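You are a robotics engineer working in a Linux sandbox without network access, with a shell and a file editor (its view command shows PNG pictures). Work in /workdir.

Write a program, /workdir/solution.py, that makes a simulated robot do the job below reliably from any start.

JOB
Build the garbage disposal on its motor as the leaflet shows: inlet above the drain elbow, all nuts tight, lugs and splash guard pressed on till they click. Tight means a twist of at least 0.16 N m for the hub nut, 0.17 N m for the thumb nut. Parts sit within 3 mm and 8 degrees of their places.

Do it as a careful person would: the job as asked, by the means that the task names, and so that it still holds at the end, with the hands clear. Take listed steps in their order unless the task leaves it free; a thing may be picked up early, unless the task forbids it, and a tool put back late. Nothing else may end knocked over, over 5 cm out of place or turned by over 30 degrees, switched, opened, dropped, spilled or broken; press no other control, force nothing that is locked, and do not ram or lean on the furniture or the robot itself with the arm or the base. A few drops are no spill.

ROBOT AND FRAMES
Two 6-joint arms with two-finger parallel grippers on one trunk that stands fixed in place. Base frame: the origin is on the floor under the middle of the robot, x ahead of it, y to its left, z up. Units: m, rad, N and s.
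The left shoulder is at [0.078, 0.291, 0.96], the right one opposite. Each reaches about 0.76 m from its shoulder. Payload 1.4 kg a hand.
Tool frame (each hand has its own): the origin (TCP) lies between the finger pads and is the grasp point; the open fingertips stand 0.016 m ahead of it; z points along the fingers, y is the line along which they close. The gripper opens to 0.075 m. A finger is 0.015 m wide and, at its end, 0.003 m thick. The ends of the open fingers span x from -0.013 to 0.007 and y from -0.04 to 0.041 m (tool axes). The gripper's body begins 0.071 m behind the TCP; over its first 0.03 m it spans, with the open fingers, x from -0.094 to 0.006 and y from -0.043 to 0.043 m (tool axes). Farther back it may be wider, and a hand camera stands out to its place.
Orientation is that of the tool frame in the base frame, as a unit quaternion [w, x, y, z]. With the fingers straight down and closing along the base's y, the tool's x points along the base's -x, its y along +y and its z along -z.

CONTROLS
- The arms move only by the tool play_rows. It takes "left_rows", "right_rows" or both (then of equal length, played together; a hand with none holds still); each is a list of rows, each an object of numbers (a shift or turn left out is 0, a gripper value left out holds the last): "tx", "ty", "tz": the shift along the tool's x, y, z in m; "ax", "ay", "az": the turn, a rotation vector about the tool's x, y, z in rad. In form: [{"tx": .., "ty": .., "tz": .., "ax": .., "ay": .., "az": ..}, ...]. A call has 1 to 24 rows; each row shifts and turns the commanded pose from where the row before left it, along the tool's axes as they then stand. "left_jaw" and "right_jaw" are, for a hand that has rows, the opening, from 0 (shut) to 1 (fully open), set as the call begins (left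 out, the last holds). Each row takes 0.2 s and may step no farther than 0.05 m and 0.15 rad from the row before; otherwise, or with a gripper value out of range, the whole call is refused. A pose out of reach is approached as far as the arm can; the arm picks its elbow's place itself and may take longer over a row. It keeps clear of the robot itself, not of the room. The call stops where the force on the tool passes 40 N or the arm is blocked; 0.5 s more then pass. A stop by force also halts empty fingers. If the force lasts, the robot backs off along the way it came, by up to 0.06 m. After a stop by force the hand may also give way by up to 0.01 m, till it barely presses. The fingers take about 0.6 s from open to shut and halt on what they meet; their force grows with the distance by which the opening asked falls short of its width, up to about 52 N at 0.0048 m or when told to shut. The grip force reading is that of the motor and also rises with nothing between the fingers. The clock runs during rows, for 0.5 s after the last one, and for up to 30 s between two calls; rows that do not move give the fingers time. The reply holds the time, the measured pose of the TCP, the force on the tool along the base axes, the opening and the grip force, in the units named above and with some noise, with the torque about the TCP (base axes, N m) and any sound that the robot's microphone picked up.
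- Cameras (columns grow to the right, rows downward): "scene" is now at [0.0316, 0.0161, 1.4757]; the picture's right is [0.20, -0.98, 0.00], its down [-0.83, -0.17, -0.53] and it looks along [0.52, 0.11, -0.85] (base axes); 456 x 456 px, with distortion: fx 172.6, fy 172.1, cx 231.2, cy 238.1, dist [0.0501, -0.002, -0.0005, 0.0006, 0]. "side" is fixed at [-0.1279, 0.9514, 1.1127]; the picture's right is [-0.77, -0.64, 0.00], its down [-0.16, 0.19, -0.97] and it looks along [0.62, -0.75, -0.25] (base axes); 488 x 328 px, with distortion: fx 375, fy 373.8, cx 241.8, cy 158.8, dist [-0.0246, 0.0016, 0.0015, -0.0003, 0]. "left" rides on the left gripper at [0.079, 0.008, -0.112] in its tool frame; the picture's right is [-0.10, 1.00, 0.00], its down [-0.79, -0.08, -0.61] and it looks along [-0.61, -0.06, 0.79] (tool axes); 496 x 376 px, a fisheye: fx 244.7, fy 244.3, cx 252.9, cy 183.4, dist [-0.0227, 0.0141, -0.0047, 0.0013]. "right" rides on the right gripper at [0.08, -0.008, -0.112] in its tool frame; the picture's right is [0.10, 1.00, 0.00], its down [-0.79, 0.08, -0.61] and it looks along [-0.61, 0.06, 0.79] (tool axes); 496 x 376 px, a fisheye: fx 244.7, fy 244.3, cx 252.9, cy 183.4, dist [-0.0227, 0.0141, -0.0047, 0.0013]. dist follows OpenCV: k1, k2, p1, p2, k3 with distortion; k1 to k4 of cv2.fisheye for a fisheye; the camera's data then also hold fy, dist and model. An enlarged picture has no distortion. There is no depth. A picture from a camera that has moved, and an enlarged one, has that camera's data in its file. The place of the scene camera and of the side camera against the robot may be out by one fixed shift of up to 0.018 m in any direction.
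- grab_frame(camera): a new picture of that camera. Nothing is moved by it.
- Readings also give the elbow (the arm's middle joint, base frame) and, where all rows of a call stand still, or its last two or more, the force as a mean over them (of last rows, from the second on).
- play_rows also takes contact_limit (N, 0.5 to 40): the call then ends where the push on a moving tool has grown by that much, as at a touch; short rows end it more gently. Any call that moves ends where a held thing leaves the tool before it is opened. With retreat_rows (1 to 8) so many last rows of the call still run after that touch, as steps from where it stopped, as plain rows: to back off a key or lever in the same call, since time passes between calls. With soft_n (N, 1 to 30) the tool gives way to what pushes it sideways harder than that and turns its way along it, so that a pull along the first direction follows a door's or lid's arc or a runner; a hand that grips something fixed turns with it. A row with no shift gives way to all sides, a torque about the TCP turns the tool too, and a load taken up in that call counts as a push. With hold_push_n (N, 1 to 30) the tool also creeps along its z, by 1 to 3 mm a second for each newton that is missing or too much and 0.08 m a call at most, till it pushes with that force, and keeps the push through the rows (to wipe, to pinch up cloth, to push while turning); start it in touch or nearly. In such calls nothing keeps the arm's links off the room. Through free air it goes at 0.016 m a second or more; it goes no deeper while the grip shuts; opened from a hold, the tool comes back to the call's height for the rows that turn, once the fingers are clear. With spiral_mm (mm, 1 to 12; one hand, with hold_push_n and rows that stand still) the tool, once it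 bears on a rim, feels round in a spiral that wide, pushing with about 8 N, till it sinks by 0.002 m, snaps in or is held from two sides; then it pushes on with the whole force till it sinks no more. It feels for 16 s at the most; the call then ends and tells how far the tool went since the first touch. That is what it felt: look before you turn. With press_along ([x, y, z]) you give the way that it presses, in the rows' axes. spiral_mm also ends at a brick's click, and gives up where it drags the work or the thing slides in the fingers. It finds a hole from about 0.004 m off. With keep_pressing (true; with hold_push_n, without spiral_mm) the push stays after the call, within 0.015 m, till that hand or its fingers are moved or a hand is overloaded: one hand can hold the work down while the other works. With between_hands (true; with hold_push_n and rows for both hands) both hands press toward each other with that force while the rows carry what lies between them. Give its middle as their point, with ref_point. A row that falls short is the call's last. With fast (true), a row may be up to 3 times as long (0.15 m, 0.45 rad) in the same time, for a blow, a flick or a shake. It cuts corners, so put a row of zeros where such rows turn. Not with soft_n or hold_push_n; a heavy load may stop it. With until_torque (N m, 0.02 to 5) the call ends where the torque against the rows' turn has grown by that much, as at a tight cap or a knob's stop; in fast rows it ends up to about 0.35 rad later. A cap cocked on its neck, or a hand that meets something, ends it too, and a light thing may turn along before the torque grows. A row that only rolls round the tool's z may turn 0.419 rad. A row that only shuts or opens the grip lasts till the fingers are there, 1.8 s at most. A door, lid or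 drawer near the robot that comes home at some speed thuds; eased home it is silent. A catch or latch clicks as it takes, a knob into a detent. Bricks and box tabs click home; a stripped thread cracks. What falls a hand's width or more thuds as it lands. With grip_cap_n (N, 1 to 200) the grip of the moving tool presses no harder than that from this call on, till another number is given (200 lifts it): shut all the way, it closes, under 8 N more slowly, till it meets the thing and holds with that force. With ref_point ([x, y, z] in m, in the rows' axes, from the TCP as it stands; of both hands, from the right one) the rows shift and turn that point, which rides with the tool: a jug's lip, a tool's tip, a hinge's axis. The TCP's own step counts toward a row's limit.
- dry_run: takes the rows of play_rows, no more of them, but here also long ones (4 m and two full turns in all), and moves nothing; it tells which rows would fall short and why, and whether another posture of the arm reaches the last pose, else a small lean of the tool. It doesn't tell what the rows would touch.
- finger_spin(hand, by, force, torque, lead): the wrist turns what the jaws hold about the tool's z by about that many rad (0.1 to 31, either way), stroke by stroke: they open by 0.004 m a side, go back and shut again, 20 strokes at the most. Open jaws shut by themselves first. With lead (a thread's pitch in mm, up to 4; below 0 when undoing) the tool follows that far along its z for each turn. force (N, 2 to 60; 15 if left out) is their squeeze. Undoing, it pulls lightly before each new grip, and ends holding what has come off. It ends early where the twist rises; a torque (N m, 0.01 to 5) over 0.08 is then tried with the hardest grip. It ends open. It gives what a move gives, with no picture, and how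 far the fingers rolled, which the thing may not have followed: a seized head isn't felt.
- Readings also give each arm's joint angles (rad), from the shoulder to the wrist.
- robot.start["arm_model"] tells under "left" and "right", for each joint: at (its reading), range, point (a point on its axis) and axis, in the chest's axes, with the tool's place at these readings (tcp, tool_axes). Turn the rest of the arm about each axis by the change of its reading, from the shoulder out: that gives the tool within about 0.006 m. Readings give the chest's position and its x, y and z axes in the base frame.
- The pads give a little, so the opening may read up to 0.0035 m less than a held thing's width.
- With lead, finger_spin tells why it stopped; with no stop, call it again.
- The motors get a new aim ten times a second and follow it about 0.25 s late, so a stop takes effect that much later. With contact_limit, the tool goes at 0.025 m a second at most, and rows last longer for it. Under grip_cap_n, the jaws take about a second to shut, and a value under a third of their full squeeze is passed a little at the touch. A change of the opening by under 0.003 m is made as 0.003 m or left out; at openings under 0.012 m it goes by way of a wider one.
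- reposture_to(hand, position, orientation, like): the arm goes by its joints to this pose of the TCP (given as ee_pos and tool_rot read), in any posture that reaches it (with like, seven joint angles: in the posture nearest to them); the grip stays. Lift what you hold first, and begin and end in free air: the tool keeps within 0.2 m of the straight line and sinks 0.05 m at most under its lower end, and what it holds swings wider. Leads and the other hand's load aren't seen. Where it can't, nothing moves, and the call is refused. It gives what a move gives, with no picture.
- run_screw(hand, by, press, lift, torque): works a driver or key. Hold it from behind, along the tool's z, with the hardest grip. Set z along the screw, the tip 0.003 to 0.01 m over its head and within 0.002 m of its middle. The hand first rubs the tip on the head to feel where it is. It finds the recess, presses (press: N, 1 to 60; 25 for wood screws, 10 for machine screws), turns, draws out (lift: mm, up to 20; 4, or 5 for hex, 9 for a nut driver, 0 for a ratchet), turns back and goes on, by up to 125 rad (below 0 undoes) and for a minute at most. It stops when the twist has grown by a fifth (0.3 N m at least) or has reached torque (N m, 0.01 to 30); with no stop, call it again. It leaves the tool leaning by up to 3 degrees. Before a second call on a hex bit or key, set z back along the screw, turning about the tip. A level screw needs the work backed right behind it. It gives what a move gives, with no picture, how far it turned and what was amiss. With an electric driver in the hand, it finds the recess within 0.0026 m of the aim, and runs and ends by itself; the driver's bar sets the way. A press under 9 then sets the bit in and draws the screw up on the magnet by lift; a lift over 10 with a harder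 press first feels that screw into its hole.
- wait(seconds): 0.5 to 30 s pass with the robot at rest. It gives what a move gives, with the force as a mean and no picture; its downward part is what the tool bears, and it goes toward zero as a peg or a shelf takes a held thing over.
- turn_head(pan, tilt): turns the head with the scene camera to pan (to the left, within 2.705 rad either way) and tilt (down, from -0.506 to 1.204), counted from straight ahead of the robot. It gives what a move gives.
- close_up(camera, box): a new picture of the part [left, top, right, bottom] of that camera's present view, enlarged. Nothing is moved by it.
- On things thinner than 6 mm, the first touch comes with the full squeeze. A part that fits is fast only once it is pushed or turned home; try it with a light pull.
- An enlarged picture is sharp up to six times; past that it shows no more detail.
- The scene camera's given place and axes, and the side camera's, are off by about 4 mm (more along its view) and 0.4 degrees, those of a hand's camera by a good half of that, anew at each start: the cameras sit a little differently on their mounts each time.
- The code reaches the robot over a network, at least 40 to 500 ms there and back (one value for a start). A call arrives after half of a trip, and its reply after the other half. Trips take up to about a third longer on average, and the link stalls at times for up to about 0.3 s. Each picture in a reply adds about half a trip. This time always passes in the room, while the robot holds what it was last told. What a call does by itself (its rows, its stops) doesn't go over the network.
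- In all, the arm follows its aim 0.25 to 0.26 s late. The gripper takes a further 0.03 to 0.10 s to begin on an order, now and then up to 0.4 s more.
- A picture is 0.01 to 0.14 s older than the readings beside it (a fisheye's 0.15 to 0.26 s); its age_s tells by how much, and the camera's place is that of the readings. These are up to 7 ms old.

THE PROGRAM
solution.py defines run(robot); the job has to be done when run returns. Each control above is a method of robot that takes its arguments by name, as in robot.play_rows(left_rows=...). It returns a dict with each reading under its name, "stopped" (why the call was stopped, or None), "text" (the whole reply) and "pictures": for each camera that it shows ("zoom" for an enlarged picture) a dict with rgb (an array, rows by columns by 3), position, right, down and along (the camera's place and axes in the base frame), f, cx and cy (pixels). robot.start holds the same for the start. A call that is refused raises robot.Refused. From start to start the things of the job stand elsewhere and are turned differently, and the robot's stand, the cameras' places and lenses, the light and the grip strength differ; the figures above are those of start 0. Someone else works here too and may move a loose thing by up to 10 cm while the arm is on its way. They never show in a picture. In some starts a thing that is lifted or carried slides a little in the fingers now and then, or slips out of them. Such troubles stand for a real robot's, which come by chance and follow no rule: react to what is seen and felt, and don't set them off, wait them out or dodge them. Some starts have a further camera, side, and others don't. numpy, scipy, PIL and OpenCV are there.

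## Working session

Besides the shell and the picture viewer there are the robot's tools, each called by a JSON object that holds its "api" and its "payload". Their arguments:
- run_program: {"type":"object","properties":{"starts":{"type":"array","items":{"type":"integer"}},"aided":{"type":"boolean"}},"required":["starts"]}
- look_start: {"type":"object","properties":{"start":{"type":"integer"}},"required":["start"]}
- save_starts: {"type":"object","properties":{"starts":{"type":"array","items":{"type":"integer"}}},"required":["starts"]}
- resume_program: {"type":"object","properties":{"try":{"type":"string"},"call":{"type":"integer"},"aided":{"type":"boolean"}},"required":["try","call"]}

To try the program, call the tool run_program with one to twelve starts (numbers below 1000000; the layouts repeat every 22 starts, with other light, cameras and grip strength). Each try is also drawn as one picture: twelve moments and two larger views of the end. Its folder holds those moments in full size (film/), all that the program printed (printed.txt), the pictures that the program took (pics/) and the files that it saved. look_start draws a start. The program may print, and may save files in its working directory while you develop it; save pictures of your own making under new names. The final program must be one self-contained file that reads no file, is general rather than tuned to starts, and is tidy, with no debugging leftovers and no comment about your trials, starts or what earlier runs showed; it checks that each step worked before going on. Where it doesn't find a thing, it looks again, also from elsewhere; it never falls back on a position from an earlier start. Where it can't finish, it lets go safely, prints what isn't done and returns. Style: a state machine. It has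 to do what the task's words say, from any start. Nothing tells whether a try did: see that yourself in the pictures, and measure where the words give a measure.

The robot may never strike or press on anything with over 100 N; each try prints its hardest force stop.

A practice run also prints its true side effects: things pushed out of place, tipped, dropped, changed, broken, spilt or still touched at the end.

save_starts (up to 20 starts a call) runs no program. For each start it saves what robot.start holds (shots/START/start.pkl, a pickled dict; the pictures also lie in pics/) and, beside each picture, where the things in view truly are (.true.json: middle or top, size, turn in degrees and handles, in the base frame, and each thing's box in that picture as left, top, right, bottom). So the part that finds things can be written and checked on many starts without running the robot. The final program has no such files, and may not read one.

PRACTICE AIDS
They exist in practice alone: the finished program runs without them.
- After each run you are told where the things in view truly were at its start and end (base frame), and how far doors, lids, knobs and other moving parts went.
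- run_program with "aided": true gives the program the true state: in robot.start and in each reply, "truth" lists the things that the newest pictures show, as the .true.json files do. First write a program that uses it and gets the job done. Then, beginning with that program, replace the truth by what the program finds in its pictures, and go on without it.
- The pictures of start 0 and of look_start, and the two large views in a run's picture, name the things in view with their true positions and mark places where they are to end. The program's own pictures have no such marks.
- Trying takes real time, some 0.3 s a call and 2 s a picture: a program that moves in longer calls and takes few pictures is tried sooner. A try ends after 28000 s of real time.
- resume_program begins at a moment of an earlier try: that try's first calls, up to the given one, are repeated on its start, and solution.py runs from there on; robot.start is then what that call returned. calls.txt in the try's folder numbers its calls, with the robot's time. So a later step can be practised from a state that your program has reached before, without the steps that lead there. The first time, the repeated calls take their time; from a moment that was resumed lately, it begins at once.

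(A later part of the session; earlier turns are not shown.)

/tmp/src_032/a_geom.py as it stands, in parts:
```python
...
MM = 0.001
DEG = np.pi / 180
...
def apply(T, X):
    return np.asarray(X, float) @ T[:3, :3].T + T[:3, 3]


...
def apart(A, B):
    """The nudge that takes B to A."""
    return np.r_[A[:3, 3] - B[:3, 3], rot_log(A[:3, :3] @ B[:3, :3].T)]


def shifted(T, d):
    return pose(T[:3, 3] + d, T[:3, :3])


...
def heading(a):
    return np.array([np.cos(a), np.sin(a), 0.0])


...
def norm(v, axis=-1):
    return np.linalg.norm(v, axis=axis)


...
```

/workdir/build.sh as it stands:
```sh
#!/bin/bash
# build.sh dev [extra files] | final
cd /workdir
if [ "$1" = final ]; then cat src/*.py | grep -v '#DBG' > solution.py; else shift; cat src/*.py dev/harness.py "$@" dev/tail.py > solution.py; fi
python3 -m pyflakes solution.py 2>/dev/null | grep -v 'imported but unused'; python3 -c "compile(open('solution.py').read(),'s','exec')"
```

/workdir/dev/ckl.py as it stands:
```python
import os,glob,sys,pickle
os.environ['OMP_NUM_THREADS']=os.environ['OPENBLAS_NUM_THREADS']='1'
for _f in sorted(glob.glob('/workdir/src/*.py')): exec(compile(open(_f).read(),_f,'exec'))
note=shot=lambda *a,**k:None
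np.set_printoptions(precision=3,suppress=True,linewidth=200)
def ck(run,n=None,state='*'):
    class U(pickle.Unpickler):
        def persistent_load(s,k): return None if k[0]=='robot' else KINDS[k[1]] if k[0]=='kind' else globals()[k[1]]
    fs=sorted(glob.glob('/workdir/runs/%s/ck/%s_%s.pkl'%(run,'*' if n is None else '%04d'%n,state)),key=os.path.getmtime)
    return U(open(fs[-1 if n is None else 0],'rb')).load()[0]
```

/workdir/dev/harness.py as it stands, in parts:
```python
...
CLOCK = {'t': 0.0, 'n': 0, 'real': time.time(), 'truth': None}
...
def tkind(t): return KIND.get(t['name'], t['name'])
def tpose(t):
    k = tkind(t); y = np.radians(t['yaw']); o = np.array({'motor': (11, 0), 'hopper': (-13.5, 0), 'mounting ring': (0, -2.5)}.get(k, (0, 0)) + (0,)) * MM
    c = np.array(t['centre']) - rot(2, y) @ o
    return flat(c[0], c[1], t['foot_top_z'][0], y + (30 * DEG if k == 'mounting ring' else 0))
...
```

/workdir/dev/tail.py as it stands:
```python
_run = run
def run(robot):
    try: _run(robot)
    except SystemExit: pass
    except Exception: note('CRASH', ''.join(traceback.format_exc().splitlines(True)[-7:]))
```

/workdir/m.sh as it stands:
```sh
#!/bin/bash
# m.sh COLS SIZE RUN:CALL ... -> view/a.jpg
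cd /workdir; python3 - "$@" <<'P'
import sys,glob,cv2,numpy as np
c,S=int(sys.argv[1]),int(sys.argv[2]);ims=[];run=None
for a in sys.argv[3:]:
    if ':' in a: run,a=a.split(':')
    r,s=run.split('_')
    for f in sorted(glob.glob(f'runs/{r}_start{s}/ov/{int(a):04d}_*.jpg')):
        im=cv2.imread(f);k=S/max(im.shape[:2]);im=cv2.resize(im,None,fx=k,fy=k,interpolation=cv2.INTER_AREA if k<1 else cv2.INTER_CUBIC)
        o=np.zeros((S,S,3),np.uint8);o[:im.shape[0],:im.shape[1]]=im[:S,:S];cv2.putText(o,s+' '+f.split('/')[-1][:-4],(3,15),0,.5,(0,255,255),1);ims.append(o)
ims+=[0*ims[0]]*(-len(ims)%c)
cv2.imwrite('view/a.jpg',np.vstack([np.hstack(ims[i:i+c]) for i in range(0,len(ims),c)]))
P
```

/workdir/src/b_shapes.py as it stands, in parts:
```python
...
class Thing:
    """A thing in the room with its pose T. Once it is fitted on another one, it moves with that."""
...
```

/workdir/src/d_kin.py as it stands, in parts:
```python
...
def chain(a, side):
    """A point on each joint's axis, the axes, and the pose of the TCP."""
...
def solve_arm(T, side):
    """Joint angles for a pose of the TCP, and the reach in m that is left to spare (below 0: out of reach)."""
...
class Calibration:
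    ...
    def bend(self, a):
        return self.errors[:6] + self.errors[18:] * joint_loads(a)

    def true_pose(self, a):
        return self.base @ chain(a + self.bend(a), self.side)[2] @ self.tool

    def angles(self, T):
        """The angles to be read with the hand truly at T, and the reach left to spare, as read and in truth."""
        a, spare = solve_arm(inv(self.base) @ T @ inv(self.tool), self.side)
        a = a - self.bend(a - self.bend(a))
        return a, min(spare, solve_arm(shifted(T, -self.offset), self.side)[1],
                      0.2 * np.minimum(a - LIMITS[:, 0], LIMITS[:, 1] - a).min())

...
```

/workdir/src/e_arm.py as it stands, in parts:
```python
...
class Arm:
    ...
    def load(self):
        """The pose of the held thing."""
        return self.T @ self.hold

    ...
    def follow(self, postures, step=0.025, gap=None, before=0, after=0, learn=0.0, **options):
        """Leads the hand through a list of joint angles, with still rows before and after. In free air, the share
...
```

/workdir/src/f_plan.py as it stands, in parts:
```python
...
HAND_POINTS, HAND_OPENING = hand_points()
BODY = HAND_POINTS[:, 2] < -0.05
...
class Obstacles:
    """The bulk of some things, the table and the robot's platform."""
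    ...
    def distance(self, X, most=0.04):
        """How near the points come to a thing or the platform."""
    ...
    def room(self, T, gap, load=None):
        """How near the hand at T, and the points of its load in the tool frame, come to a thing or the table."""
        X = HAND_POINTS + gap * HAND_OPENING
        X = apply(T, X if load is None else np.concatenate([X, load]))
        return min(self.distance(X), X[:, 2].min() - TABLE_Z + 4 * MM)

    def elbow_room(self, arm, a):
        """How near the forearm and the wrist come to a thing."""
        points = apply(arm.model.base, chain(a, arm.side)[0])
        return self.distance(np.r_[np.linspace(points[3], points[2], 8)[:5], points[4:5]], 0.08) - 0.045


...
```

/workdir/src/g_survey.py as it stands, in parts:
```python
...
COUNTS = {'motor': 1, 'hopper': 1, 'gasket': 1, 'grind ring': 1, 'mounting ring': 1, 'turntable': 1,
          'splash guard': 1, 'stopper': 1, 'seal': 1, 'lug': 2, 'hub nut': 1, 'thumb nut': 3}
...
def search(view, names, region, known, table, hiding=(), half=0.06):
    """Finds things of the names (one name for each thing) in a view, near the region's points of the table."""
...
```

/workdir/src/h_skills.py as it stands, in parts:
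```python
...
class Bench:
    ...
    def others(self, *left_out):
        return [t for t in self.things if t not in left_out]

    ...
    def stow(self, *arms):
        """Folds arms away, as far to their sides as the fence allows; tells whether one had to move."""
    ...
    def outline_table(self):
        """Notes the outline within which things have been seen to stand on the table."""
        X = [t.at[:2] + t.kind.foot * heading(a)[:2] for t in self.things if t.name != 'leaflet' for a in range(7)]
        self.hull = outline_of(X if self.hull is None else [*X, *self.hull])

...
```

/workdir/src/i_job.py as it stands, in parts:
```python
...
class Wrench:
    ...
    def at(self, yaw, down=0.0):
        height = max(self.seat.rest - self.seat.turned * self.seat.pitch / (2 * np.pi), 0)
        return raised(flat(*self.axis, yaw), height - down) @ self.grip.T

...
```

```bash
cd /workdir; cat > dev/t_stroke.py <<'E'
exec(open('dev/ckl.py').read())
import re
for run in sorted(glob.glob('runs/04[23]_*')+glob.glob('runs/039_*')):
    run=os.path.basename(run)
    L=open('runs/%s/log.txt'%run).read().split('\n')
    for i,l in enumerate(L):
        if '== run_down' in l:
            n=int(l.split()[0])
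            try: j=ck(run,n,'run_down')
            except Exception as e: continue
            w=j.wrench; arm=w.arm
            E={'turn':[],'back':[]}
            for m in L[i+1:]:
                if '==' in m: break
                g=re.search(r'(turn|back).*?\[(.*?) \| (.*?)\]',m)
                if g: E[g.group(1)].append([float(v) for v in (g.group(2)+' '+g.group(3)).split()])
            if len(E['turn'])<4: continue
            ys=np.linspace(w.first,w.last,2+int(abs(w.first-w.last)/.33))
            A=np.array([arm.model.angles(w.at(y))[0] for y in ys]); d=np.abs(np.diff(A,axis=0))[:,1:4].max(1)
            t=np.array(E['turn'])[:-2]; b=np.array(E['back'])
            print(run,n,j.seat.name[:3],'r %.3f len %.1f tilt %2.0f'%(norm((w.axis-arm.base)[:2]),w.first-w.last,w.grip.tilt/DEG),'bend %.2f %.2f'%(A[0,2]+1.33,A[-1,2]+1.33),'step first %.2f last %.2f'%(d[0],d[-1]),
              '| turn xy %.1f max %.1f z %.1f | back xy %.1f max %.1f z %.1f'%(norm(t[:,:2]).mean(),norm(t[:,:2]).max(),np.abs(t[:,2]).mean(),norm(b[:,:2]).mean(),norm(b[:,:2]).max(),np.abs(b[:,2]).mean()))
E
python3 dev/t_stroke.py; sed -n '/^56[0-9] /,/^582 /p' runs/043_start40/log.txt | cut -c1-150 | head -60
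```

```text
039_start25 264 hub r 0.420 len 3.1 tilt  8 bend 0.81 0.81 step first 0.03 last 0.03 | turn xy 1.8 max 2.8 z 1.1 | back xy 1.1 max 3.0 z 0.7
039_start25 451 thu r 0.408 len 3.4 tilt 15 bend 0.82 0.82 step first 0.11 last 0.11 | turn xy 1.0 max 2.6 z 1.3 | back xy 1.3 max 1.8 z 0.8
039_start25 521 thu r 0.423 len 3.5 tilt 15 bend 0.90 0.89 step first 0.11 last 0.11 | turn xy 2.2 max 2.9 z 1.1 | back xy 1.2 max 1.9 z 0.8
039_start25 594 thu r 0.489 len 1.6 tilt 15 bend 0.40 0.41 step first 0.09 last 0.08 | turn xy 3.0 max 5.4 z 2.1 | back xy 0.9 max 1.9 z 1.2
039_start29 522 hub r 0.443 len 3.1 tilt  8 bend 0.84 0.86 step first 0.03 last 0.03 | turn xy 0.8 max 2.1 z 0.7 | back xy 1.1 max 3.2 z 0.5
039_start29 704 thu r 0.514 len 1.0 tilt 22 bend 0.65 0.37 step first 0.00 last 0.16 | turn xy 1.0 max 2.4 z 1.1 | back xy 0.8 max 1.7 z 0.9
039_start29 829 thu r 0.383 len 3.5 tilt 15 bend 1.15 1.16 step first 0.10 last 0.10 | turn xy 1.6 max 2.4 z 0.8 | back xy 1.1 max 2.3 z 0.7
039_start29 901 thu r 0.353 len 3.5 tilt 15 bend 1.35 1.36 step first 0.09 last 0.09 | turn xy 2.6 max 3.6 z 1.0 | back xy 1.0 max 2.5 z 0.6
039_start33 240 hub r 0.409 len 3.1 tilt  0 bend 1.12 1.09 step first 0.09 last 0.09 | turn xy 0.6 max 1.1 z 0.8 | back xy 0.8 max 1.3 z 0.6
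039_start33 405 thu r 0.503 len 1.4 tilt 22 bend 0.55 0.64 step first 0.12 last 0.09 | turn xy 1.0 max 2.0 z 1.9 | back xy 0.7 max 1.5 z 1.1
039_start33 503 thu r 0.362 len 3.5 tilt 15 bend 1.30 1.29 step first 0.10 last 0.10 | turn xy 1.1 max 1.8 z 0.5 | back xy 0.9 max 1.5 z 0.5
039_start33 573 thu r 0.381 len 3.5 tilt 15 bend 1.19 1.18 step first 0.10 last 0.10 | turn xy 2.2 max 2.7 z 0.8 | back xy 1.0 max 1.6 z 0.8
039_start61 272 hub r 0.450 len 3.1 tilt  8 bend 0.84 0.87 step first 0.04 last 0.04 | turn xy 1.8 max 3.5 z 0.9 | back xy 1.2 max 2.0 z 1.0
039_start61 480 thu r 0.494 len 2.4 tilt 15 bend 0.40 0.41 step first 0.12 last 0.12 | turn xy 1.6 max 2.7 z 1.1 | back xy 1.0 max 2.3 z 0.6
039_start61 555 thu r 0.511 len 0.9 tilt 22 bend 0.43 0.75 step first 0.18 last 0.05 | turn xy 0.9 max 1.9 z 1.4 | back xy 0.8 max 2.0 z 0.5
039_start61 683 thu r 0.357 len 3.5 tilt 15 bend 1.37 1.37 step first 0.10 last 0.10 | turn xy 1.1 max 1.9 z 0.7 | back xy 0.9 max 1.8 z 0.7
042_start42 288 hub r 0.446 len 3.1 tilt  8 bend 0.91 0.91 step first 0.04 last 0.04 | turn xy 1.6 max 2.9 z 1.2 | back xy 1.6 max 3.0 z 0.6
042_start42 439 thu r 0.509 len 1.2 tilt 38 bend 0.51 1.33 step first 0.40 last 0.07 | turn xy 1.6 max 3.0 z 1.7 | back xy 1.2 max 2.4 z 0.7
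042_start42 558 thu r 0.406 len 3.5 tilt 15 bend 1.11 1.11 step first 0.10 last 0.10 | turn xy 1.6 max 3.1 z 0.7 | back xy 1.2 max 2.7 z 0.6
042_start42 637 thu r 0.397 len 3.5 tilt 15 bend 1.16 1.16 step first 0.10 last 0.10 | turn xy 1.8 max 2.6 z 0.9 | back xy 1.4 max 2.8 z 0.8
042_start43 206 hub r 0.431 len 3.1 tilt  0 bend 1.03 1.07 step first 0.09 last 0.09 | turn xy 1.2 max 2.2 z 1.0 | back xy 1.1 max 2.1 z 0.5
042_start43 421 thu r 0.458 len 3.1 tilt 15 bend 0.76 0.76 step first 0.11 last 0.11 | turn xy 0.6 max 1.1 z 1.0 | back xy 1.2 max 2.0 z 0.9
042_start43 506 thu r 0.505 len 1.0 tilt 22 bend 0.59 0.87 step first 0.14 last 0.02 | turn xy 0.9 max 1.6 z 1.2 | back xy 1.0 max 3.0 z 0.9
042_start43 634 thu r 0.342 len 3.5 tilt 15 bend 1.46 1.47 step first 0.09 last 0.09 | turn xy 1.2 max 1.8 z 0.7 | back xy 1.1 max 2.3 z 0.6
042_start46 250 hub r 0.432 len 3.1 tilt  0 bend 1.11 1.15 step first 0.09 last 0.09 | turn xy 0.7 max 1.4 z 0.6 | back xy 0.7 max 1.7 z 0.4
042_start46 436 thu r 0.501 len 2.2 tilt 15 bend 0.57 0.59 step first 0.10 last 0.09 | turn xy 1.6 max 2.6 z 1.4 | back xy 0.8 max 2.2 z 0.7
042_start46 514 thu r 0.474 len 3.0 tilt 15 bend 0.74 0.75 step first 0.10 last 0.10 | turn xy 1.8 max 2.6 z 1.1 | back xy 1.0 max 1.7 z 0.8
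042_start46 586 thu r 0.340 len 3.5 tilt 15 bend 1.53 1.54 step first 0.09 last 0.09 | turn xy 1.0 max 1.6 z 0.4 | back xy 0.7 max 1.2 z 0.2
042_start50 271 hub r 0.387 len 3.1 tilt  0 bend 1.16 1.15 step first 0.08 last 0.08 | turn xy 1.9 max 3.2 z 0.7 | back xy 0.9 max 2.0 z 0.4
042_start50 457 thu r 0.413 len 3.5 tilt 15 bend 0.88 0.89 step first 0.11 last 0.11 | turn xy 1.0 max 2.0 z 0.7 | back xy 1.2 max 2.5 z 0.5
042_start50 524 thu r 0.467 len 2.4 tilt 15 bend 0.50 0.52 step first 0.11 last 0.11 | turn xy 0.7 max 2.2 z 0.9 | back xy 0.8 max 1.9 z 1.0
042_start50 608 thu r 0.302 len 3.5 tilt 15 bend 1.53 1.54 step first 0.09 last 0.09 | turn xy 1.0 max 2.0 z 0.6 | back xy 0.7 max 1.7 z 0.6
043_start27 274 hub r 0.409 len 3.1 tilt  0 bend 1.13 1.11 step first 0.09 last 0.09 | turn xy 1.2 max 1.9 z 1.2 | back xy 1.3 max 2.4 z 0.7
043_start27 453 thu r 0.383 len 3.5 tilt 15 bend 1.19 1.21 step first 0.10 last 0.10 | turn xy 0.9 max 1.6 z 0.5 | back xy 0.9 max 1.9 z 0.7
043_start27 528 thu r 0.359 len 3.5 tilt 15 bend 1.33 1.33 step first 0.09 last 0.09 | turn xy 0.5 max 0.9 z 0.5 | back xy 1.2 max 1.9 z 0.4
043_start27 606 thu r 0.504 len 1.2 tilt 22 bend 0.71 0.64 step first 0.07 last 0.11 | turn xy 1.4 max 3.8 z 1.7 | back xy 0.8 max 1.7 z 1.0
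043_start38 294 hub r 0.427 len 3.1 tilt  0 bend 0.98 1.01 step first 0.10 last 0.10 | turn xy 0.4 max 0.7 z 0.8 | back xy 0.8 max 2.3 z 0.4
043_start38 467 thu r 0.447 len 3.4 tilt 15 bend 0.74 0.74 step first 0.11 last 0.11 | turn xy 1.1 max 1.9 z 0.8 | back xy 1.3 max 2.6 z 0.8
043_start38 539 thu r 0.417 len 3.5 tilt 15 bend 0.93 0.95 step first 0.11 last 0.11 | turn xy 1.5 max 1.9 z 0.8 | back xy 1.1 max 2.8 z 0.7
043_start38 611 thu r 0.342 len 3.5 tilt 15 bend 1.42 1.41 step first 0.09 last 0.09 | turn xy 1.7 max 2.9 z 0.4 | back xy 0.6 max 1.6 z 0.4
043_start40 239 hub r 0.446 len 3.1 tilt  8 bend 0.90 0.92 step first 0.03 last 0.03 | turn xy 1.1 max 1.4 z 0.9 | back xy 1.3 max 2.4 z 0.8
043_start40 418 thu r 0.513 len 0.9 tilt 22 bend 0.76 0.46 step first 0.05 last 0.17 | turn xy 6.6 max 11.6 z 5.5 | back xy 1.4 max 4.0 z 2.1
043_start41 281 hub r 0.406 len 3.1 tilt  0 bend 1.11 1.08 step first 0.09 last 0.09 | turn xy 1.7 max 2.6 z 0.7 | back xy 1.0 max 2.5 z 0.6
043_start41 461 thu r 0.487 len 1.6 tilt 15 bend 0.42 0.41 step first 0.08 last 0.09 | turn xy 1.5 max 5.3 z 2.1 | back xy 1.3 max 8.6 z 0.8
043_start41 558 thu r 0.425 len 3.5 tilt 15 bend 0.86 0.86 step first 0.11 last 0.11 | turn xy 1.3 max 2.2 z 0.9 | back xy 1.0 max 2.2 z 0.5
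043_start41 626 thu r 0.323 len 3.5 tilt 15 bend 1.48 1.47 step first 0.09 last 0.09 | turn xy 1.3 max 2.5 z 0.6 | back xy 1.0 max 2.1 z 0.4
560 1004 assembly 0.789 241 [0.3 0.6 0.6 | 0.0 0.0 0.0]
560 1004 miss [-0.9 -0.4 -1.8 | 0.0 0.1 0.0]
562 1006 assembly 0.783 236 [0.4 0.2 1.5 | -0.1 0.0 0.1]
562 1006 miss [0.3 0.1 0.0 | 0.0 -0.1 0.0]
563 1006 hold thumb nut 1 0.72 369 1 [0.0 0.0 -0.0 | -0.1 0.0 0.0]
564 1009   sink to 1 [0.2 0.3 5.0 | 0.0 -0.1 -0.1] [1.7 1.5 3.2]
565 1011   turn 0.589 [1.9 1.2 1.4 | 0.7 -1.1 -0.0] 0.0236 0.12 True
567 1014 == inspect thumb nut real 2463 cpu 93
568 1014 assembly 0.769 210 [8.6 4.9 11.0 | 0.6 -1.2 -0.0]
568 1014 part thumb nut 0.626 437 [0.3 -0.3 5.9 | 0.5 -0.5 1.1]
568 1014 == screw thumb nut real 2465 cpu 93
568 1014 wrench right 15 2.6
569 1018 travel right 8 (476.1 -60.0 961.2 y-10 l165.0) [0.8 0.3 -0.8 | -0.0 0.1 0.2]
570 1018 assembly 0.772 227 [3.8 1.0 2.5 | -0.0 0.1 0.0]
571 1020    arrive [-0.7 -0.5 -0.3 | 0.1 -0.0 -0.2]
572 1022 == run_down thumb nut real 2476 cpu 94
573 1025   back [12.6 10.6 3.2 | 2.7 -3.2 -1.7]
574 1028   turn 3.15 [23.1 5.5 1.7 | 1.3 -5.4 -0.0] 0.0245 0.07 True
575 1030   back [22.4 11.0 -1.2 | 7.7 -0.9 -149.2]
576 1033   turn 3.69 [53.4 -29.4 -1.8 | -3.4 -12.5 -0.0] 0.025 0.97 True
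576 1033 == tighten thumb nut real 2512 cpu 94
577 1034   back [53.6 -20.2 1.5 | 16.4 -8.4 -150.4]
578 1040    arrive [36.6 -58.7 0.1 | -1.2 -9.2 -26.2]
579 1042    arrive [15.9 -66.3 11.5 | 10.3 -11.8 -15.3]
581 1046   twist -0.05 [-29.3 -108.5 16.7 | 19.4 -9.8 -2.8] 0
582 1047   twist -0.01 [-28.7 -107.7 16.6 | 19.1 -10.7 1.0] 0
```

```bash
cd /workdir; python3 - <<'E'
exec(open('dev/ckl.py').read())
for run,n in (('039_start25',594),('039_start29',704),('039_start33',405),('039_start61',480),('039_start61',555),('042_start42',439),('042_start43',506),('042_start50',524),('043_start27',606),('043_start41',461),('043_start40',418),('043_start40',572)):
    j=ck(run,n,'run_down'); w=j.wrench; arm=w.arm
    ob=Obstacles(j.others(j.seat.part))
    print(run,n,arm.name,'off3 %.3f'%arm.model.errors[3])
    for y in (w.first,w.last):
        T=w.at(y); a=arm.model.angles(T)[0]
        X=apply(T,(HAND_POINTS+.024*HAND_OPENING))
        print('    ',a,'true a3 %.3f'%(a+arm.model.bend(a))[3],'room body %.1f all %.1f elbow %.1f'%(1e3*ob.distance(X[BODY]),1e3*ob.room(T,.024),1e3*ob.elbow_room(arm,a)))
E
./m.sh 3 500 043_40:414 416 519 568 570
```

```text
039_start25 594 right off3 0.020
     [ 0.594  0.927 -0.93  -0.204  0.159  0.85 ] true a3 -0.183 room body 25.9 all 11.7 elbow 35.0
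     [ 0.607  0.922 -0.92  -0.215 -0.22  -0.729] true a3 -0.195 room body 15.6 all 13.3 elbow 35.0
039_start29 704 right off3 -0.017
     [ 0.537  0.802 -0.675 -0.497  0.081  0.07 ] true a3 -0.511 room body 9.4 all 7.4 elbow 35.0
     [ 0.584  0.952 -0.962 -0.215 -0.265 -0.931] true a3 -0.230 room body 18.5 all 14.8 elbow 35.0
039_start33 405 left off3 0.041
     [-0.134  0.848 -0.779 -0.375  0.277  0.762] true a3 -0.332 room body 10.4 all 7.8 elbow 35.0
     [-0.064  0.8   -0.689 -0.467 -0.231 -0.635] true a3 -0.424 room body 10.5 all 8.1 elbow 35.0
039_start61 480 right off3 -0.003
     [-0.315  0.932 -0.932 -0.101  0.22   1.263] true a3 -0.103 room body 25.0 all 10.8 elbow 35.0
     [-0.298  0.928 -0.925 -0.099 -0.273 -1.131] true a3 -0.102 room body 25.3 all 14.3 elbow 35.0
039_start61 555 right off3 -0.004
     [-0.027  0.918 -0.902 -0.227  0.307  1.075] true a3 -0.229 room body 18.2 all 14.8 elbow 35.0
     [ 0.013  0.747 -0.581 -0.557  0.012  0.163] true a3 -0.557 room body 9.6 all 7.4 elbow 35.0
042_start42 439 right off3 0.040
     [ 0.42   0.896 -0.822 -0.219  0.671  1.367] true a3 -0.179 room body 40.0 all 15.2 elbow 35.0
     [ 0.552  0.434 -0.002 -1.137  0.078  0.045] true a3 -1.097 room body 15.6 all 15.1 elbow 35.0
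042_start43 506 right off3 0.077
     [ 0.124  0.822 -0.744 -0.355  0.355  1.058] true a3 -0.275 room body 15.2 all 15.1 elbow 35.0
     [ 0.17   0.668 -0.465 -0.67   0.026  0.044] true a3 -0.587 room body 11.6 all 10.4 elbow 35.0
042_start50 524 left off3 -0.061
     [ 0.168  0.882 -0.826 -0.093  0.252  1.193] true a3 -0.153 room body 15.4 all 12.4 elbow 35.0
     [ 0.183  0.874 -0.811 -0.107 -0.24  -1.199] true a3 -0.167 room body 23.9 all 12.3 elbow 35.0
043_start27 606 left off3 -0.048
     [-0.516  0.777 -0.623 -0.443  0.16   0.45 ] true a3 -0.489 room body 9.5 all 9.5 elbow 35.0
     [-0.456  0.814 -0.692 -0.363 -0.281 -0.741] true a3 -0.410 room body 9.7 all 9.7 elbow 35.0
043_start41 461 left off3 0.023
     [-0.623  0.911 -0.907 -0.222  0.178  0.765] true a3 -0.196 room body 18.4 all 15.4 elbow 35.0
     [-0.608  0.917 -0.918 -0.212 -0.203 -0.814] true a3 -0.187 room body 25.9 all 16.6 elbow 35.0
043_start40 418 right off3 0.117
     [ 0.23   0.721 -0.568 -0.66  -0.064 -0.118] true a3 -0.538 room body 11.3 all 9.9 elbow 35.0
     [ 0.268  0.884 -0.873 -0.333 -0.347 -1.032] true a3 -0.213 room body 17.6 all 14.7 elbow 35.0
043_start40 572 right off3 0.117
     [ 0.546  0.902 -0.922 -0.181  0.23   1.274] true a3 -0.061 room body 27.0 all 15.3 elbow 35.0
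     [ 0.559  0.894 -0.909 -0.178 -0.266 -1.323] true a3 -0.058 room body 28.8 all 12.5 elbow 35.0
```

View /workdir/view/a.jpg

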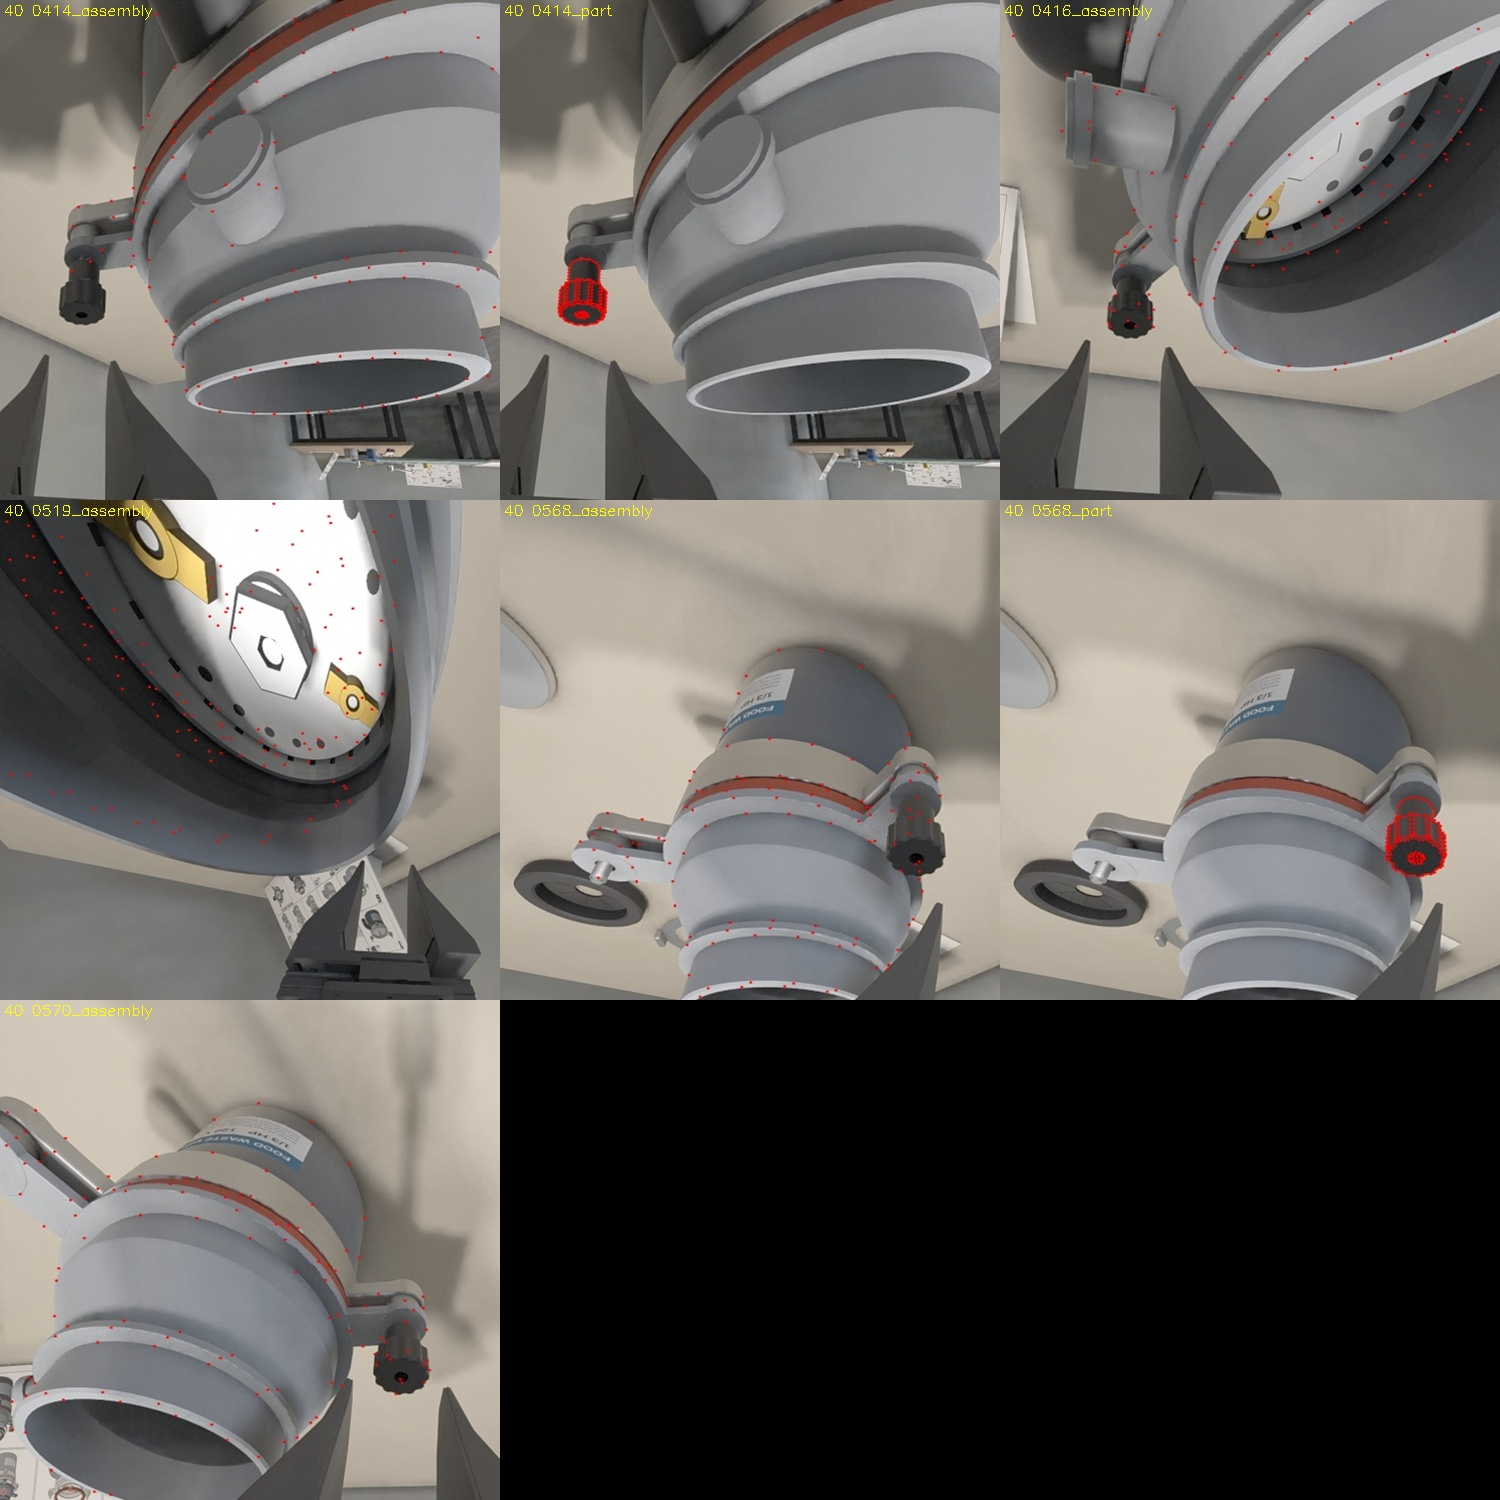

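```bash
cd /workdir; python3 - <<'E'
exec(open('dev/ckl.py').read())
out={}
for n in (418,572):
    j=ck('043_start40',n,'run_down'); w=j.wrench; arm=w.arm
    ys=np.linspace(w.first,w.last,2+int(abs(w.first-w.last)/.33))
    A=np.array([arm.model.angles(w.at(y))[0] for y in ys]); A[:,0]+=-0.12-A[:,0].mean()
    out[n]=np.round(A,3).tolist(); print(A)
open('dev/x_far.py','w').write('''
STROKES=%r
def hook(job, state):
    arm = job.arms[1]; job.things = [Thing(tkind(t), tpose(t)) for t in CLOCK['truth'] if tkind(t) in COUNTS]
    job.outline_table(); job.stow(job.arms[0])
    sw = -0.12
    def go(a, step=.04):
        n = 2 + int(np.abs(a - arm.angles).max() / .12); arm.follow(list(np.linspace(arm.angles, a, n)[1:]), step, after=1)
    def da(a): return '(' + ' '.join('%%.0f' %% v for v in 1e3 * (arm.angles - a)[1:4]) + ')'
    go(np.array([sw, .3, -.1, -.6, 0, 0]))
    for n, A in STROKES.items():
        A = np.array(A); go(A[0])
        for rep in range(2):
          for B in (A, A[::-1]):
            try:
                arm.follow(list(B[1:]), .05, fast=True); out = [da(B[-1]), apart(arm.read, chain(B[-1], -1)[2])]
                for k in range(3): arm.follow([], before=1); out.append(da(B[-1]))
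                note(n, *out, apart(arm.read, chain(B[-1], -1)[2]), arm.force / 1e3)
            except Setback as s: note('setback', s); go(B[-1])
    for sh, el in ((.9, -.92), (.8, -.73), (.65, -.43)):
        out = []
        try:
            for a3 in (-.4, -.33, -.28, -.23, -.18, -.13):
                a = np.array([sw, sh, el, a3, 0, 0]); go(a); arm.follow([], before=2); out.append('%%.2f' %% a3 + da(a))
        except Setback as s: note('setback', s)
        note(sh, el, *out)
    raise SystemExit
''' % out)
E
./build.sh dev dev/x_far.py
```

```text
[[-0.141  0.721 -0.568 -0.66  -0.064 -0.118]
 [-0.125  0.743 -0.609 -0.611 -0.176 -0.414]
 [-0.112  0.794 -0.704 -0.504 -0.273 -0.718]
 [-0.102  0.884 -0.873 -0.333 -0.347 -1.032]]
[[-0.126  0.902 -0.922 -0.181  0.23   1.274]
 [-0.126  0.845 -0.816 -0.308  0.193  0.941]
 [-0.124  0.807 -0.744 -0.401  0.135  0.614]
 [-0.123  0.784 -0.701 -0.459  0.061  0.294]
 [-0.121  0.776 -0.686 -0.478 -0.021 -0.023]
 [-0.118  0.782 -0.698 -0.457 -0.103 -0.34 ]
 [-0.116  0.803 -0.738 -0.398 -0.176 -0.662]
 [-0.114  0.84  -0.807 -0.304 -0.232 -0.989]
 [-0.113  0.894 -0.909 -0.178 -0.266 -1.323]]
```

{"api": "run_program", "payload": {"starts": [40], "aided": true}}

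```text
start 40: the program ran to its end; ended at 95 s after 72 calls; force stops 0; side effects: none; picture: runs/045_start40/film.png
truly, at the start (base frame, m): disposal motor middle [0.491, -0.16, 0.823], turned -90.0 degrees; shaft seal middle [0.324, -0.052, 0.745], turned -116.0 degrees; turntable middle [0.505, -0.358, 0.748], turned 91.0 degrees; grind ring middle [0.302, 0.057, 0.756], turned -2.0 degrees; chamber gasket middle [0.314, 0.244, 0.744], turned -48.0 degrees; disposal hopper middle [0.614, 0.17, 0.782], turned 142.0 degrees; mounting ring middle [0.539, -0.521, 0.748], turned 177.0 degrees; disposal stopper middle [0.316, -0.253, 0.755], turned -70.0 degrees; swivel lug middle [0.453, 0.061, 0.745], turned 12.0 degrees; swivel lug middle [0.656, -0.158, 0.745], turned -118.0 degrees; hub nut middle [0.308, -0.549, 0.746], turned -175.0 degrees; thumb nut middle [0.311, -0.416, 0.754], turned 64.0 degrees; thumb nut middle [0.397, -0.011, 0.754], turned -164.0 degrees; thumb nut middle [0.279, -0.481, 0.754], turned 39.0 degrees; splash guard middle [0.406, -0.497, 0.75], turned -87.0 degrees
truly, at the end (base frame, m): disposal motor middle [0.491, -0.16, 0.823], turned -90.0 degrees; shaft seal middle [0.324, -0.052, 0.745], turned -116.0 degrees; turntable middle [0.505, -0.358, 0.748], turned 91.0 degrees; grind ring middle [0.302, 0.057, 0.756], turned -2.0 degrees; chamber gasket middle [0.314, 0.244, 0.744], turned -48.0 degrees; disposal hopper middle [0.614, 0.17, 0.782], turned 142.0 degrees; mounting ring middle [0.539, -0.521, 0.748], turned 177.0 degrees; disposal stopper middle [0.316, -0.253, 0.755], turned -70.0 degrees; swivel lug middle [0.453, 0.061, 0.745], turned 12.0 degrees; swivel lug middle [0.656,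 -0.158, 0.745], turned -118.0 degrees; hub nut middle [0.308, -0.549, 0.746], turned -175.0 degrees; thumb nut middle [0.311, -0.416, 0.754], turned 64.0 degrees; thumb nut middle [0.397, -0.011, 0.754], turned -164.0 degrees; thumb nut middle [0.279, -0.481, 0.754], turned 39.0 degrees; splash guard middle [0.406, -0.497, 0.75], turned -87.0 degrees; disposal leaflet middle [0.722, -0.503, 0.873], turned -89.0 degrees
```

```bash
cd /workdir; cat runs/045_start40/log.txt | cut -c1-300
```

```text
1 2 travel left 6 (202.5 408.3 1001.0 y37 l177.7) [0.2 -0.2 0.6 | 0.2 -0.4 0.3]
7 12 418 (-26 34 -31) [1.1 -0.3 4.6 | -0.2 -1.2 0.3] (-21 42 -30) (-20 40 -29) (-25 50 -37) [-0.4 -0.5 -0.5 | -0.1 -0.6 0.2] [-11.5 0.1 -4.3]
11 16 418 (2 -31 4) [5.3 -0.1 8.8 | -0.5 -1.3 0.0] (2 -19 3) (1 -17 2) (3 -20 6) [2.9 0.4 4.8 | -0.3 -0.6 -0.1] [4.9 0.5 2.8]
15 20 418 (-20 27 -29) [2.0 -0.5 3.8 | -0.2 -1.2 0.3] (-13 11 -15) (-10 6 -11) (-9 5 -11) [1.3 -1.2 3.7 | -0.1 -0.7 0.3] [-5.2 0.4 -2.3]
19 25 418 (22 -35 26) [1.4 2.4 -1.8 | -0.0 0.8 0.1] (2 -2 1) (2 -2 1) (2 -1 -0) [0.1 0.1 -0.6 | -0.0 0.1 -0.0] [5.0 0.6 2.1]
24 33 572 (-14 6 -110) [25.1 -2.6 10.6 | -0.5 -6.6 0.3] (-14 16 -110) (-19 26 -117) (-15 18 -112) [23.5 -2.9 7.7 | -0.5 -6.1 0.3] [-14.4 -0.1 -7.7]
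28 39 572 (-13 10 -120) [27.0 -3.2 9.6 | -0.9 -7.0 -0.1] (-13 21 -114) (-13 20 -113) (-15 24 -116) [23.6 -3.1 6.1 | -0.8 -6.0 -0.3] [-13.7 2.5 -7.3]
32 44 572 (-19 23 -110) [22.3 -3.0 8.0 | -0.5 -6.0 0.1] (-18 24 -108) (-17 22 -108) (-16 20 -106) [21.9 -3.1 7.1 | -0.6 -5.8 0.1] [-13.9 -0.2 -7.4]
36 49 572 (-24 22 -109) [22.4 -2.5 11.1 | -0.8 -6.3 -0.1] (-26 41 -113) (-24 39 -112) (-24 38 -111) [20.1 -2.0 6.3 | -0.7 -5.5 -0.1] [-13.8 3.4 -6.6]
48 66 0.9 -0.92 -0.40(-6 6 -3) -0.33(-9 7 -7) -0.28(5 -2 -17) -0.23(1 -2 -64) -0.18(-5 -2 -123) -0.13(-10 22 -158)
60 80 0.8 -0.73 -0.40(6 -11 7) -0.33(-1 11 -7) -0.28(-3 9 -7) -0.23(-5 8 -8) -0.18(-2 2 -48) -0.13(-6 15 -95)
72 95 0.65 -0.43 -0.40(3 -0 1) -0.33(2 7 -5) -0.28(2 3 -8) -0.23(1 5 -8) -0.18(-5 8 -5) -0.13(-5 9 -48)
```

```bash
cd /workdir; python3 - <<'E'
exec(open('dev/ckl.py').read())
j=ck('043_start40',572,'run_down'); arm=j.wrench.arm; m=arm.model
print('offset',m.offset*1e3, 'n',len(m.sightings))
for a,T,c in m.sightings: print(a, apart(T,chain(a,-1)[2])/np.r_[[MM]*3,[DEG]*3])
for a in ([.5,.9,-.92,-.294,0,0],[.5,.797,-.72,-.227,0,0],[.5,.645,-.421,-.178,0,0],[.5,.888,-.906,-.291,.23,1.27],[.3,.884,-.873,-.333,-.347,-1.032]):
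    a=np.array(a); T=m.true_pose(a)
    print(a,'diff',apart(T,chain(a,-1)[2])/np.r_[[MM]*3,[DEG]*3])
    for d in (0,4,8,12):
        print('    ',d,solve_arm(shifted(T,-m.offset+d*MM*heading(a[0])),-1))
tr=[t for t in pickle.load(open(sorted(glob.glob('runs/043_start40/ov/*.pkl'))[0],'rb'))['truth']]
j0=ck('043_start40',None,'calibrate')
for t in j0.things:
    for u in tr:
        if u['name'].endswith(t.name) and norm(np.array(u['centre'][:2])-t.at[:2])<.04: print(t.name,(t.at[:2]-u['centre'][:2])*1e3)
E
```

```text
offset [-1.61  14.989 -0.057] n 21
[-0.865  0.062  0.023 -0.102 -0.007  0.877] [ 0.  0. -0. -0. -0.  0.]
[-0.001  0.276 -0.137 -0.145  0.004 -0.017] [-12.035  -5.41    2.435   0.796   6.192  -0.757]
[-0.531  0.371 -0.295 -0.28  -0.016  0.543] [-10.367  10.547  -3.591   4.277   4.968  -0.708]
[ 0.37   0.403 -0.34  -0.276 -0.009 -0.552] [-12.212 -17.209  -4.141  -1.946   6.943  -0.424]
[ 0.817  0.415  0.5   -1.304  0.004  0.061] [ -5.524 -31.567 -10.764  -4.593   5.674  -0.351]
[ 0.362  0.528 -0.282 -0.643 -0.023 -0.077] [-13.384 -17.044  -9.741  -1.8     6.888  -0.078]
[-0.124  0.664  0.075 -1.077 -0.162 -0.611] [-14.142  -3.951  -8.191   1.793   6.823  -0.781]
[ 0.362  0.58  -0.346 -0.528  0.141  0.677] [-13.379 -19.551  -9.724  -1.541   6.9    -0.433]
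[ 0.795  1.058 -0.644 -0.777 -0.162 -0.569] [ -6.658 -31.172 -10.636  -4.915   5.604  -0.344]
[ 0.367  0.424 -0.077 -0.738 -0.027 -0.098] [-12.87  -17.749 -10.392  -1.677   7.177  -0.219]
[ 0.794  1.064 -0.642 -0.766 -0.153 -0.576] [ -7.813 -31.47  -12.699  -5.234   5.937  -0.21 ]
[ 0.157  1.116 -0.648 -1.062  0.466  0.731] [-15.681 -14.244 -18.666  -0.472   7.798   0.227]
[ 0.379  0.308  0.176 -1.277 -0.09  -0.084] [ -8.646 -17.919 -22.493  -1.79    6.993   0.259]
[-0.841  0.375  0.557 -1.316 -0.058 -0.143] [-2.811 15.974 -8.458  6.224  3.769 -0.228]
[ 0.362  0.574 -0.352 -0.581  0.009  0.075] [-12.254 -17.988 -10.306  -1.647   7.18   -0.256]
[ 0.915  0.573  0.138 -1.104 -0.04  -0.089] [ -3.484 -32.745 -11.405  -5.359   5.148   0.032]
[ 0.258  0.568 -0.286 -0.638 -0.046  0.026] [-14.047 -15.255 -10.624  -0.887   7.072  -0.135]
[ 0.505  0.301  0.105 -1.044  0.004  0.027] [-11.129 -20.84  -17.4    -2.726   6.558   0.368]
[ 0.102  0.618 -0.418 -0.743  0.532  0.882] [-13.468 -11.855 -15.647   1.018   7.042  -0.293]
[-0.706  0.045  0.957 -1.496 -0.134 -0.414] [ -5.749  12.267 -12.005   5.68    4.551  -0.221]
[ 0.591  0.607 -0.533 -0.499 -0.271 -0.729] [-10.314 -24.308 -14.234  -3.426   6.223  -0.119]
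[ 0.5    0.9   -0.92  -0.294  0.     0.   ] diff [-11.492 -22.214  -9.302  -2.676   6.744  -0.328]
     0 (array([ 0.437,  0.931, -0.948, -0.17 ,  0.025,  0.052]), np.float64(0.009407136408960848))
     4 (array([ 0.438,  0.974, -1.03 , -0.131,  0.025,  0.052]), np.float64(0.005815714795155857))
     8 (array([ 0.438,  1.034, -1.145, -0.076,  0.025,  0.051]), np.float64(0.002218263651401542))
     12 (array([ 0.439,  1.128, -1.331,  0.016,  0.025,  0.051]), np.float64(-0.01012530940961966))
[ 0.5    0.797 -0.72  -0.227  0.     0.   ] diff [-11.114 -21.62   -3.837  -2.604   6.602  -0.517]
     0 (array([ 0.434,  0.823, -0.74 , -0.109,  0.016,  0.055]), np.float64(0.014866281690966316))
     4 (array([ 0.435,  0.851, -0.79 , -0.087,  0.016,  0.055]), np.float64(0.01048225599019022))
     8 (array([ 0.436,  0.881, -0.845, -0.063,  0.016,  0.054]), np.float64(0.005574471432240286))
     12 (array([ 0.436,  0.915, -0.906, -0.035,  0.016,  0.054]), np.float64(-5.539674390164229e-05))
[ 0.5    0.645 -0.421 -0.178  0.     0.   ] diff [ -9.803 -20.354   2.414  -2.545   6.396  -0.738]
     0 (array([ 0.429,  0.668, -0.436, -0.066,  0.004,  0.059]), np.float64(0.006241145644518747))
     4 (array([ 0.429,  0.688, -0.469, -0.053,  0.004,  0.058]), np.float64(0.003662854559815904))
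     8 (array([ 0.43 ,  0.708, -0.503, -0.04 ,  0.004,  0.058]), np.float64(0.0009449109324984718))
     12 (array([ 0.431,  0.729, -0.538, -0.025,  0.004,  0.057]), np.float64(-0.001928763050347454))
[ 0.5    0.888 -0.906 -0.291  0.23   1.27 ] diff [-11.195 -22.857 -13.319  -2.392   6.98   -0.288]
     0 (array([ 0.434,  0.928, -0.951, -0.144,  0.261,  1.327]), np.float64(0.009249382535142403))
     4 (array([ 0.434,  0.972, -1.034, -0.106,  0.261,  1.326]), np.float64(0.00567533753438676))
     8 (array([ 0.435,  1.032, -1.15 , -0.05 ,  0.261,  1.326]), np.float64(0.00209502102327519))
     12 (array([ 0.436,  1.124, -1.331,  0.039,  0.261,  1.325]), np.float64(-0.014810494641030009))
[ 0.3    0.884 -0.873 -0.333 -0.347 -1.032] diff [-12.692 -16.461 -12.271  -1.437   7.216  -0.348]
     0 (array([ 0.242,  0.969, -1.002, -0.177, -0.324, -0.981]), np.float64(0.006934346691133686))
     4 (array([ 0.242,  1.022, -1.104, -0.128, -0.324, -0.982]), np.float64(0.0033101480074292366))
     8 (array([ 0.243,  1.136, -1.331, -0.016, -0.324, -0.982]), np.float64(-0.0038975580482021044))
     12 (array([ 0.243,  1.139, -1.331, -0.019, -0.324, -0.983]), np.float64(-0.003954751503776888))
motor [-11.17    5.408]
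hopper [-20.459   2.453]
seal [-11.254  -4.712]
grind ring [-11.085  -4.44 ]
gasket [-11.163  -3.968]
turntable [-12.623  -5.996]
stopper [-12.017  -5.062]
lug [-11.685  -4.985]
hub nut [-12.503  -6.833]
thumb nut [-10.911  -4.816]
thumb nut [-12.653  -6.679]
thumb nut [-12.102  -6.468]
mounting ring [-12.513  -9.086]
lug [-11.764  -5.025]
splash guard [-12.253  -6.715]
```

```bash
cd /workdir; cat > dev/t_off.py <<'E'
exec(open('dev/ckl.py').read())
rows=[]
for run in sorted(glob.glob('runs/03[259]_*')+glob.glob('runs/04[23]_*')):
    run=os.path.basename(run)
    try:
        tr=pickle.load(open(sorted(glob.glob('runs/%s/ov/*.pkl'%run))[0],'rb'))['truth']
        j0=ck(run,None,'calibrate'); j=ck(run,None,'choose')
    except Exception as e: print(run,e); continue
    D=[]
    for t in j0.things:
        if t.name in ('motor','hopper','leaflet','mounting ring'): continue
        c=[u for u in tr if u['name'].endswith(t.name) and norm(np.array(u['centre'][:2])-t.at[:2])<.03]
        if c: D.append(t.at[:2]-c[0]['centre'][:2])
    shift=np.median(D,0)
    for arm in j.arms:
        m=arm.model
        a=np.array([0,.27,-.13,-.14,0,0]); d=apart(m.true_pose(a),chain(a,arm.side)[2])
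        print(run,arm.name[0],'n %2d'%len(m.sightings),'first a0 %5.2f'%m.sightings[0][0][0],'shift',np.round(shift*1e3,1),'offset err',np.round((m.offset-np.r_[shift,0])*1e3,1),'swing0 err',np.round((d[:3]-np.r_[shift,0])*1e3,1),'rot',np.round(d[3:]/DEG,1))
        rows.append((m,arm.side,shift,len(m.sightings)))
pickle.dump([(m.errors,m.sightings,s,sh,n) for m,s,sh,n in rows],open('/tmp/cal.pkl','wb'))
E
python3 dev/t_off.py
```

```text
Traceback (most recent call last):
  File "/workdir/dev/t_off.py", line 18, in <module>
    print(run,arm.name[0],'n %2d'%len(m.sightings),'first a0 %5.2f'%m.sightings[0][0][0],'shift',np.round(shift*1e3,1),'offset err',np.round((m.offset-np.r_[shift,0])*1e3,1),'swing0 err',np.round((d[:3]-np.r_[shift,0])*1e3,1),'rot',np.round(d[3:]/DEG,1))
                                                                                                                                              ^^^^^^^^
AttributeError: 'Calibration' object has no attribute 'offset'
```

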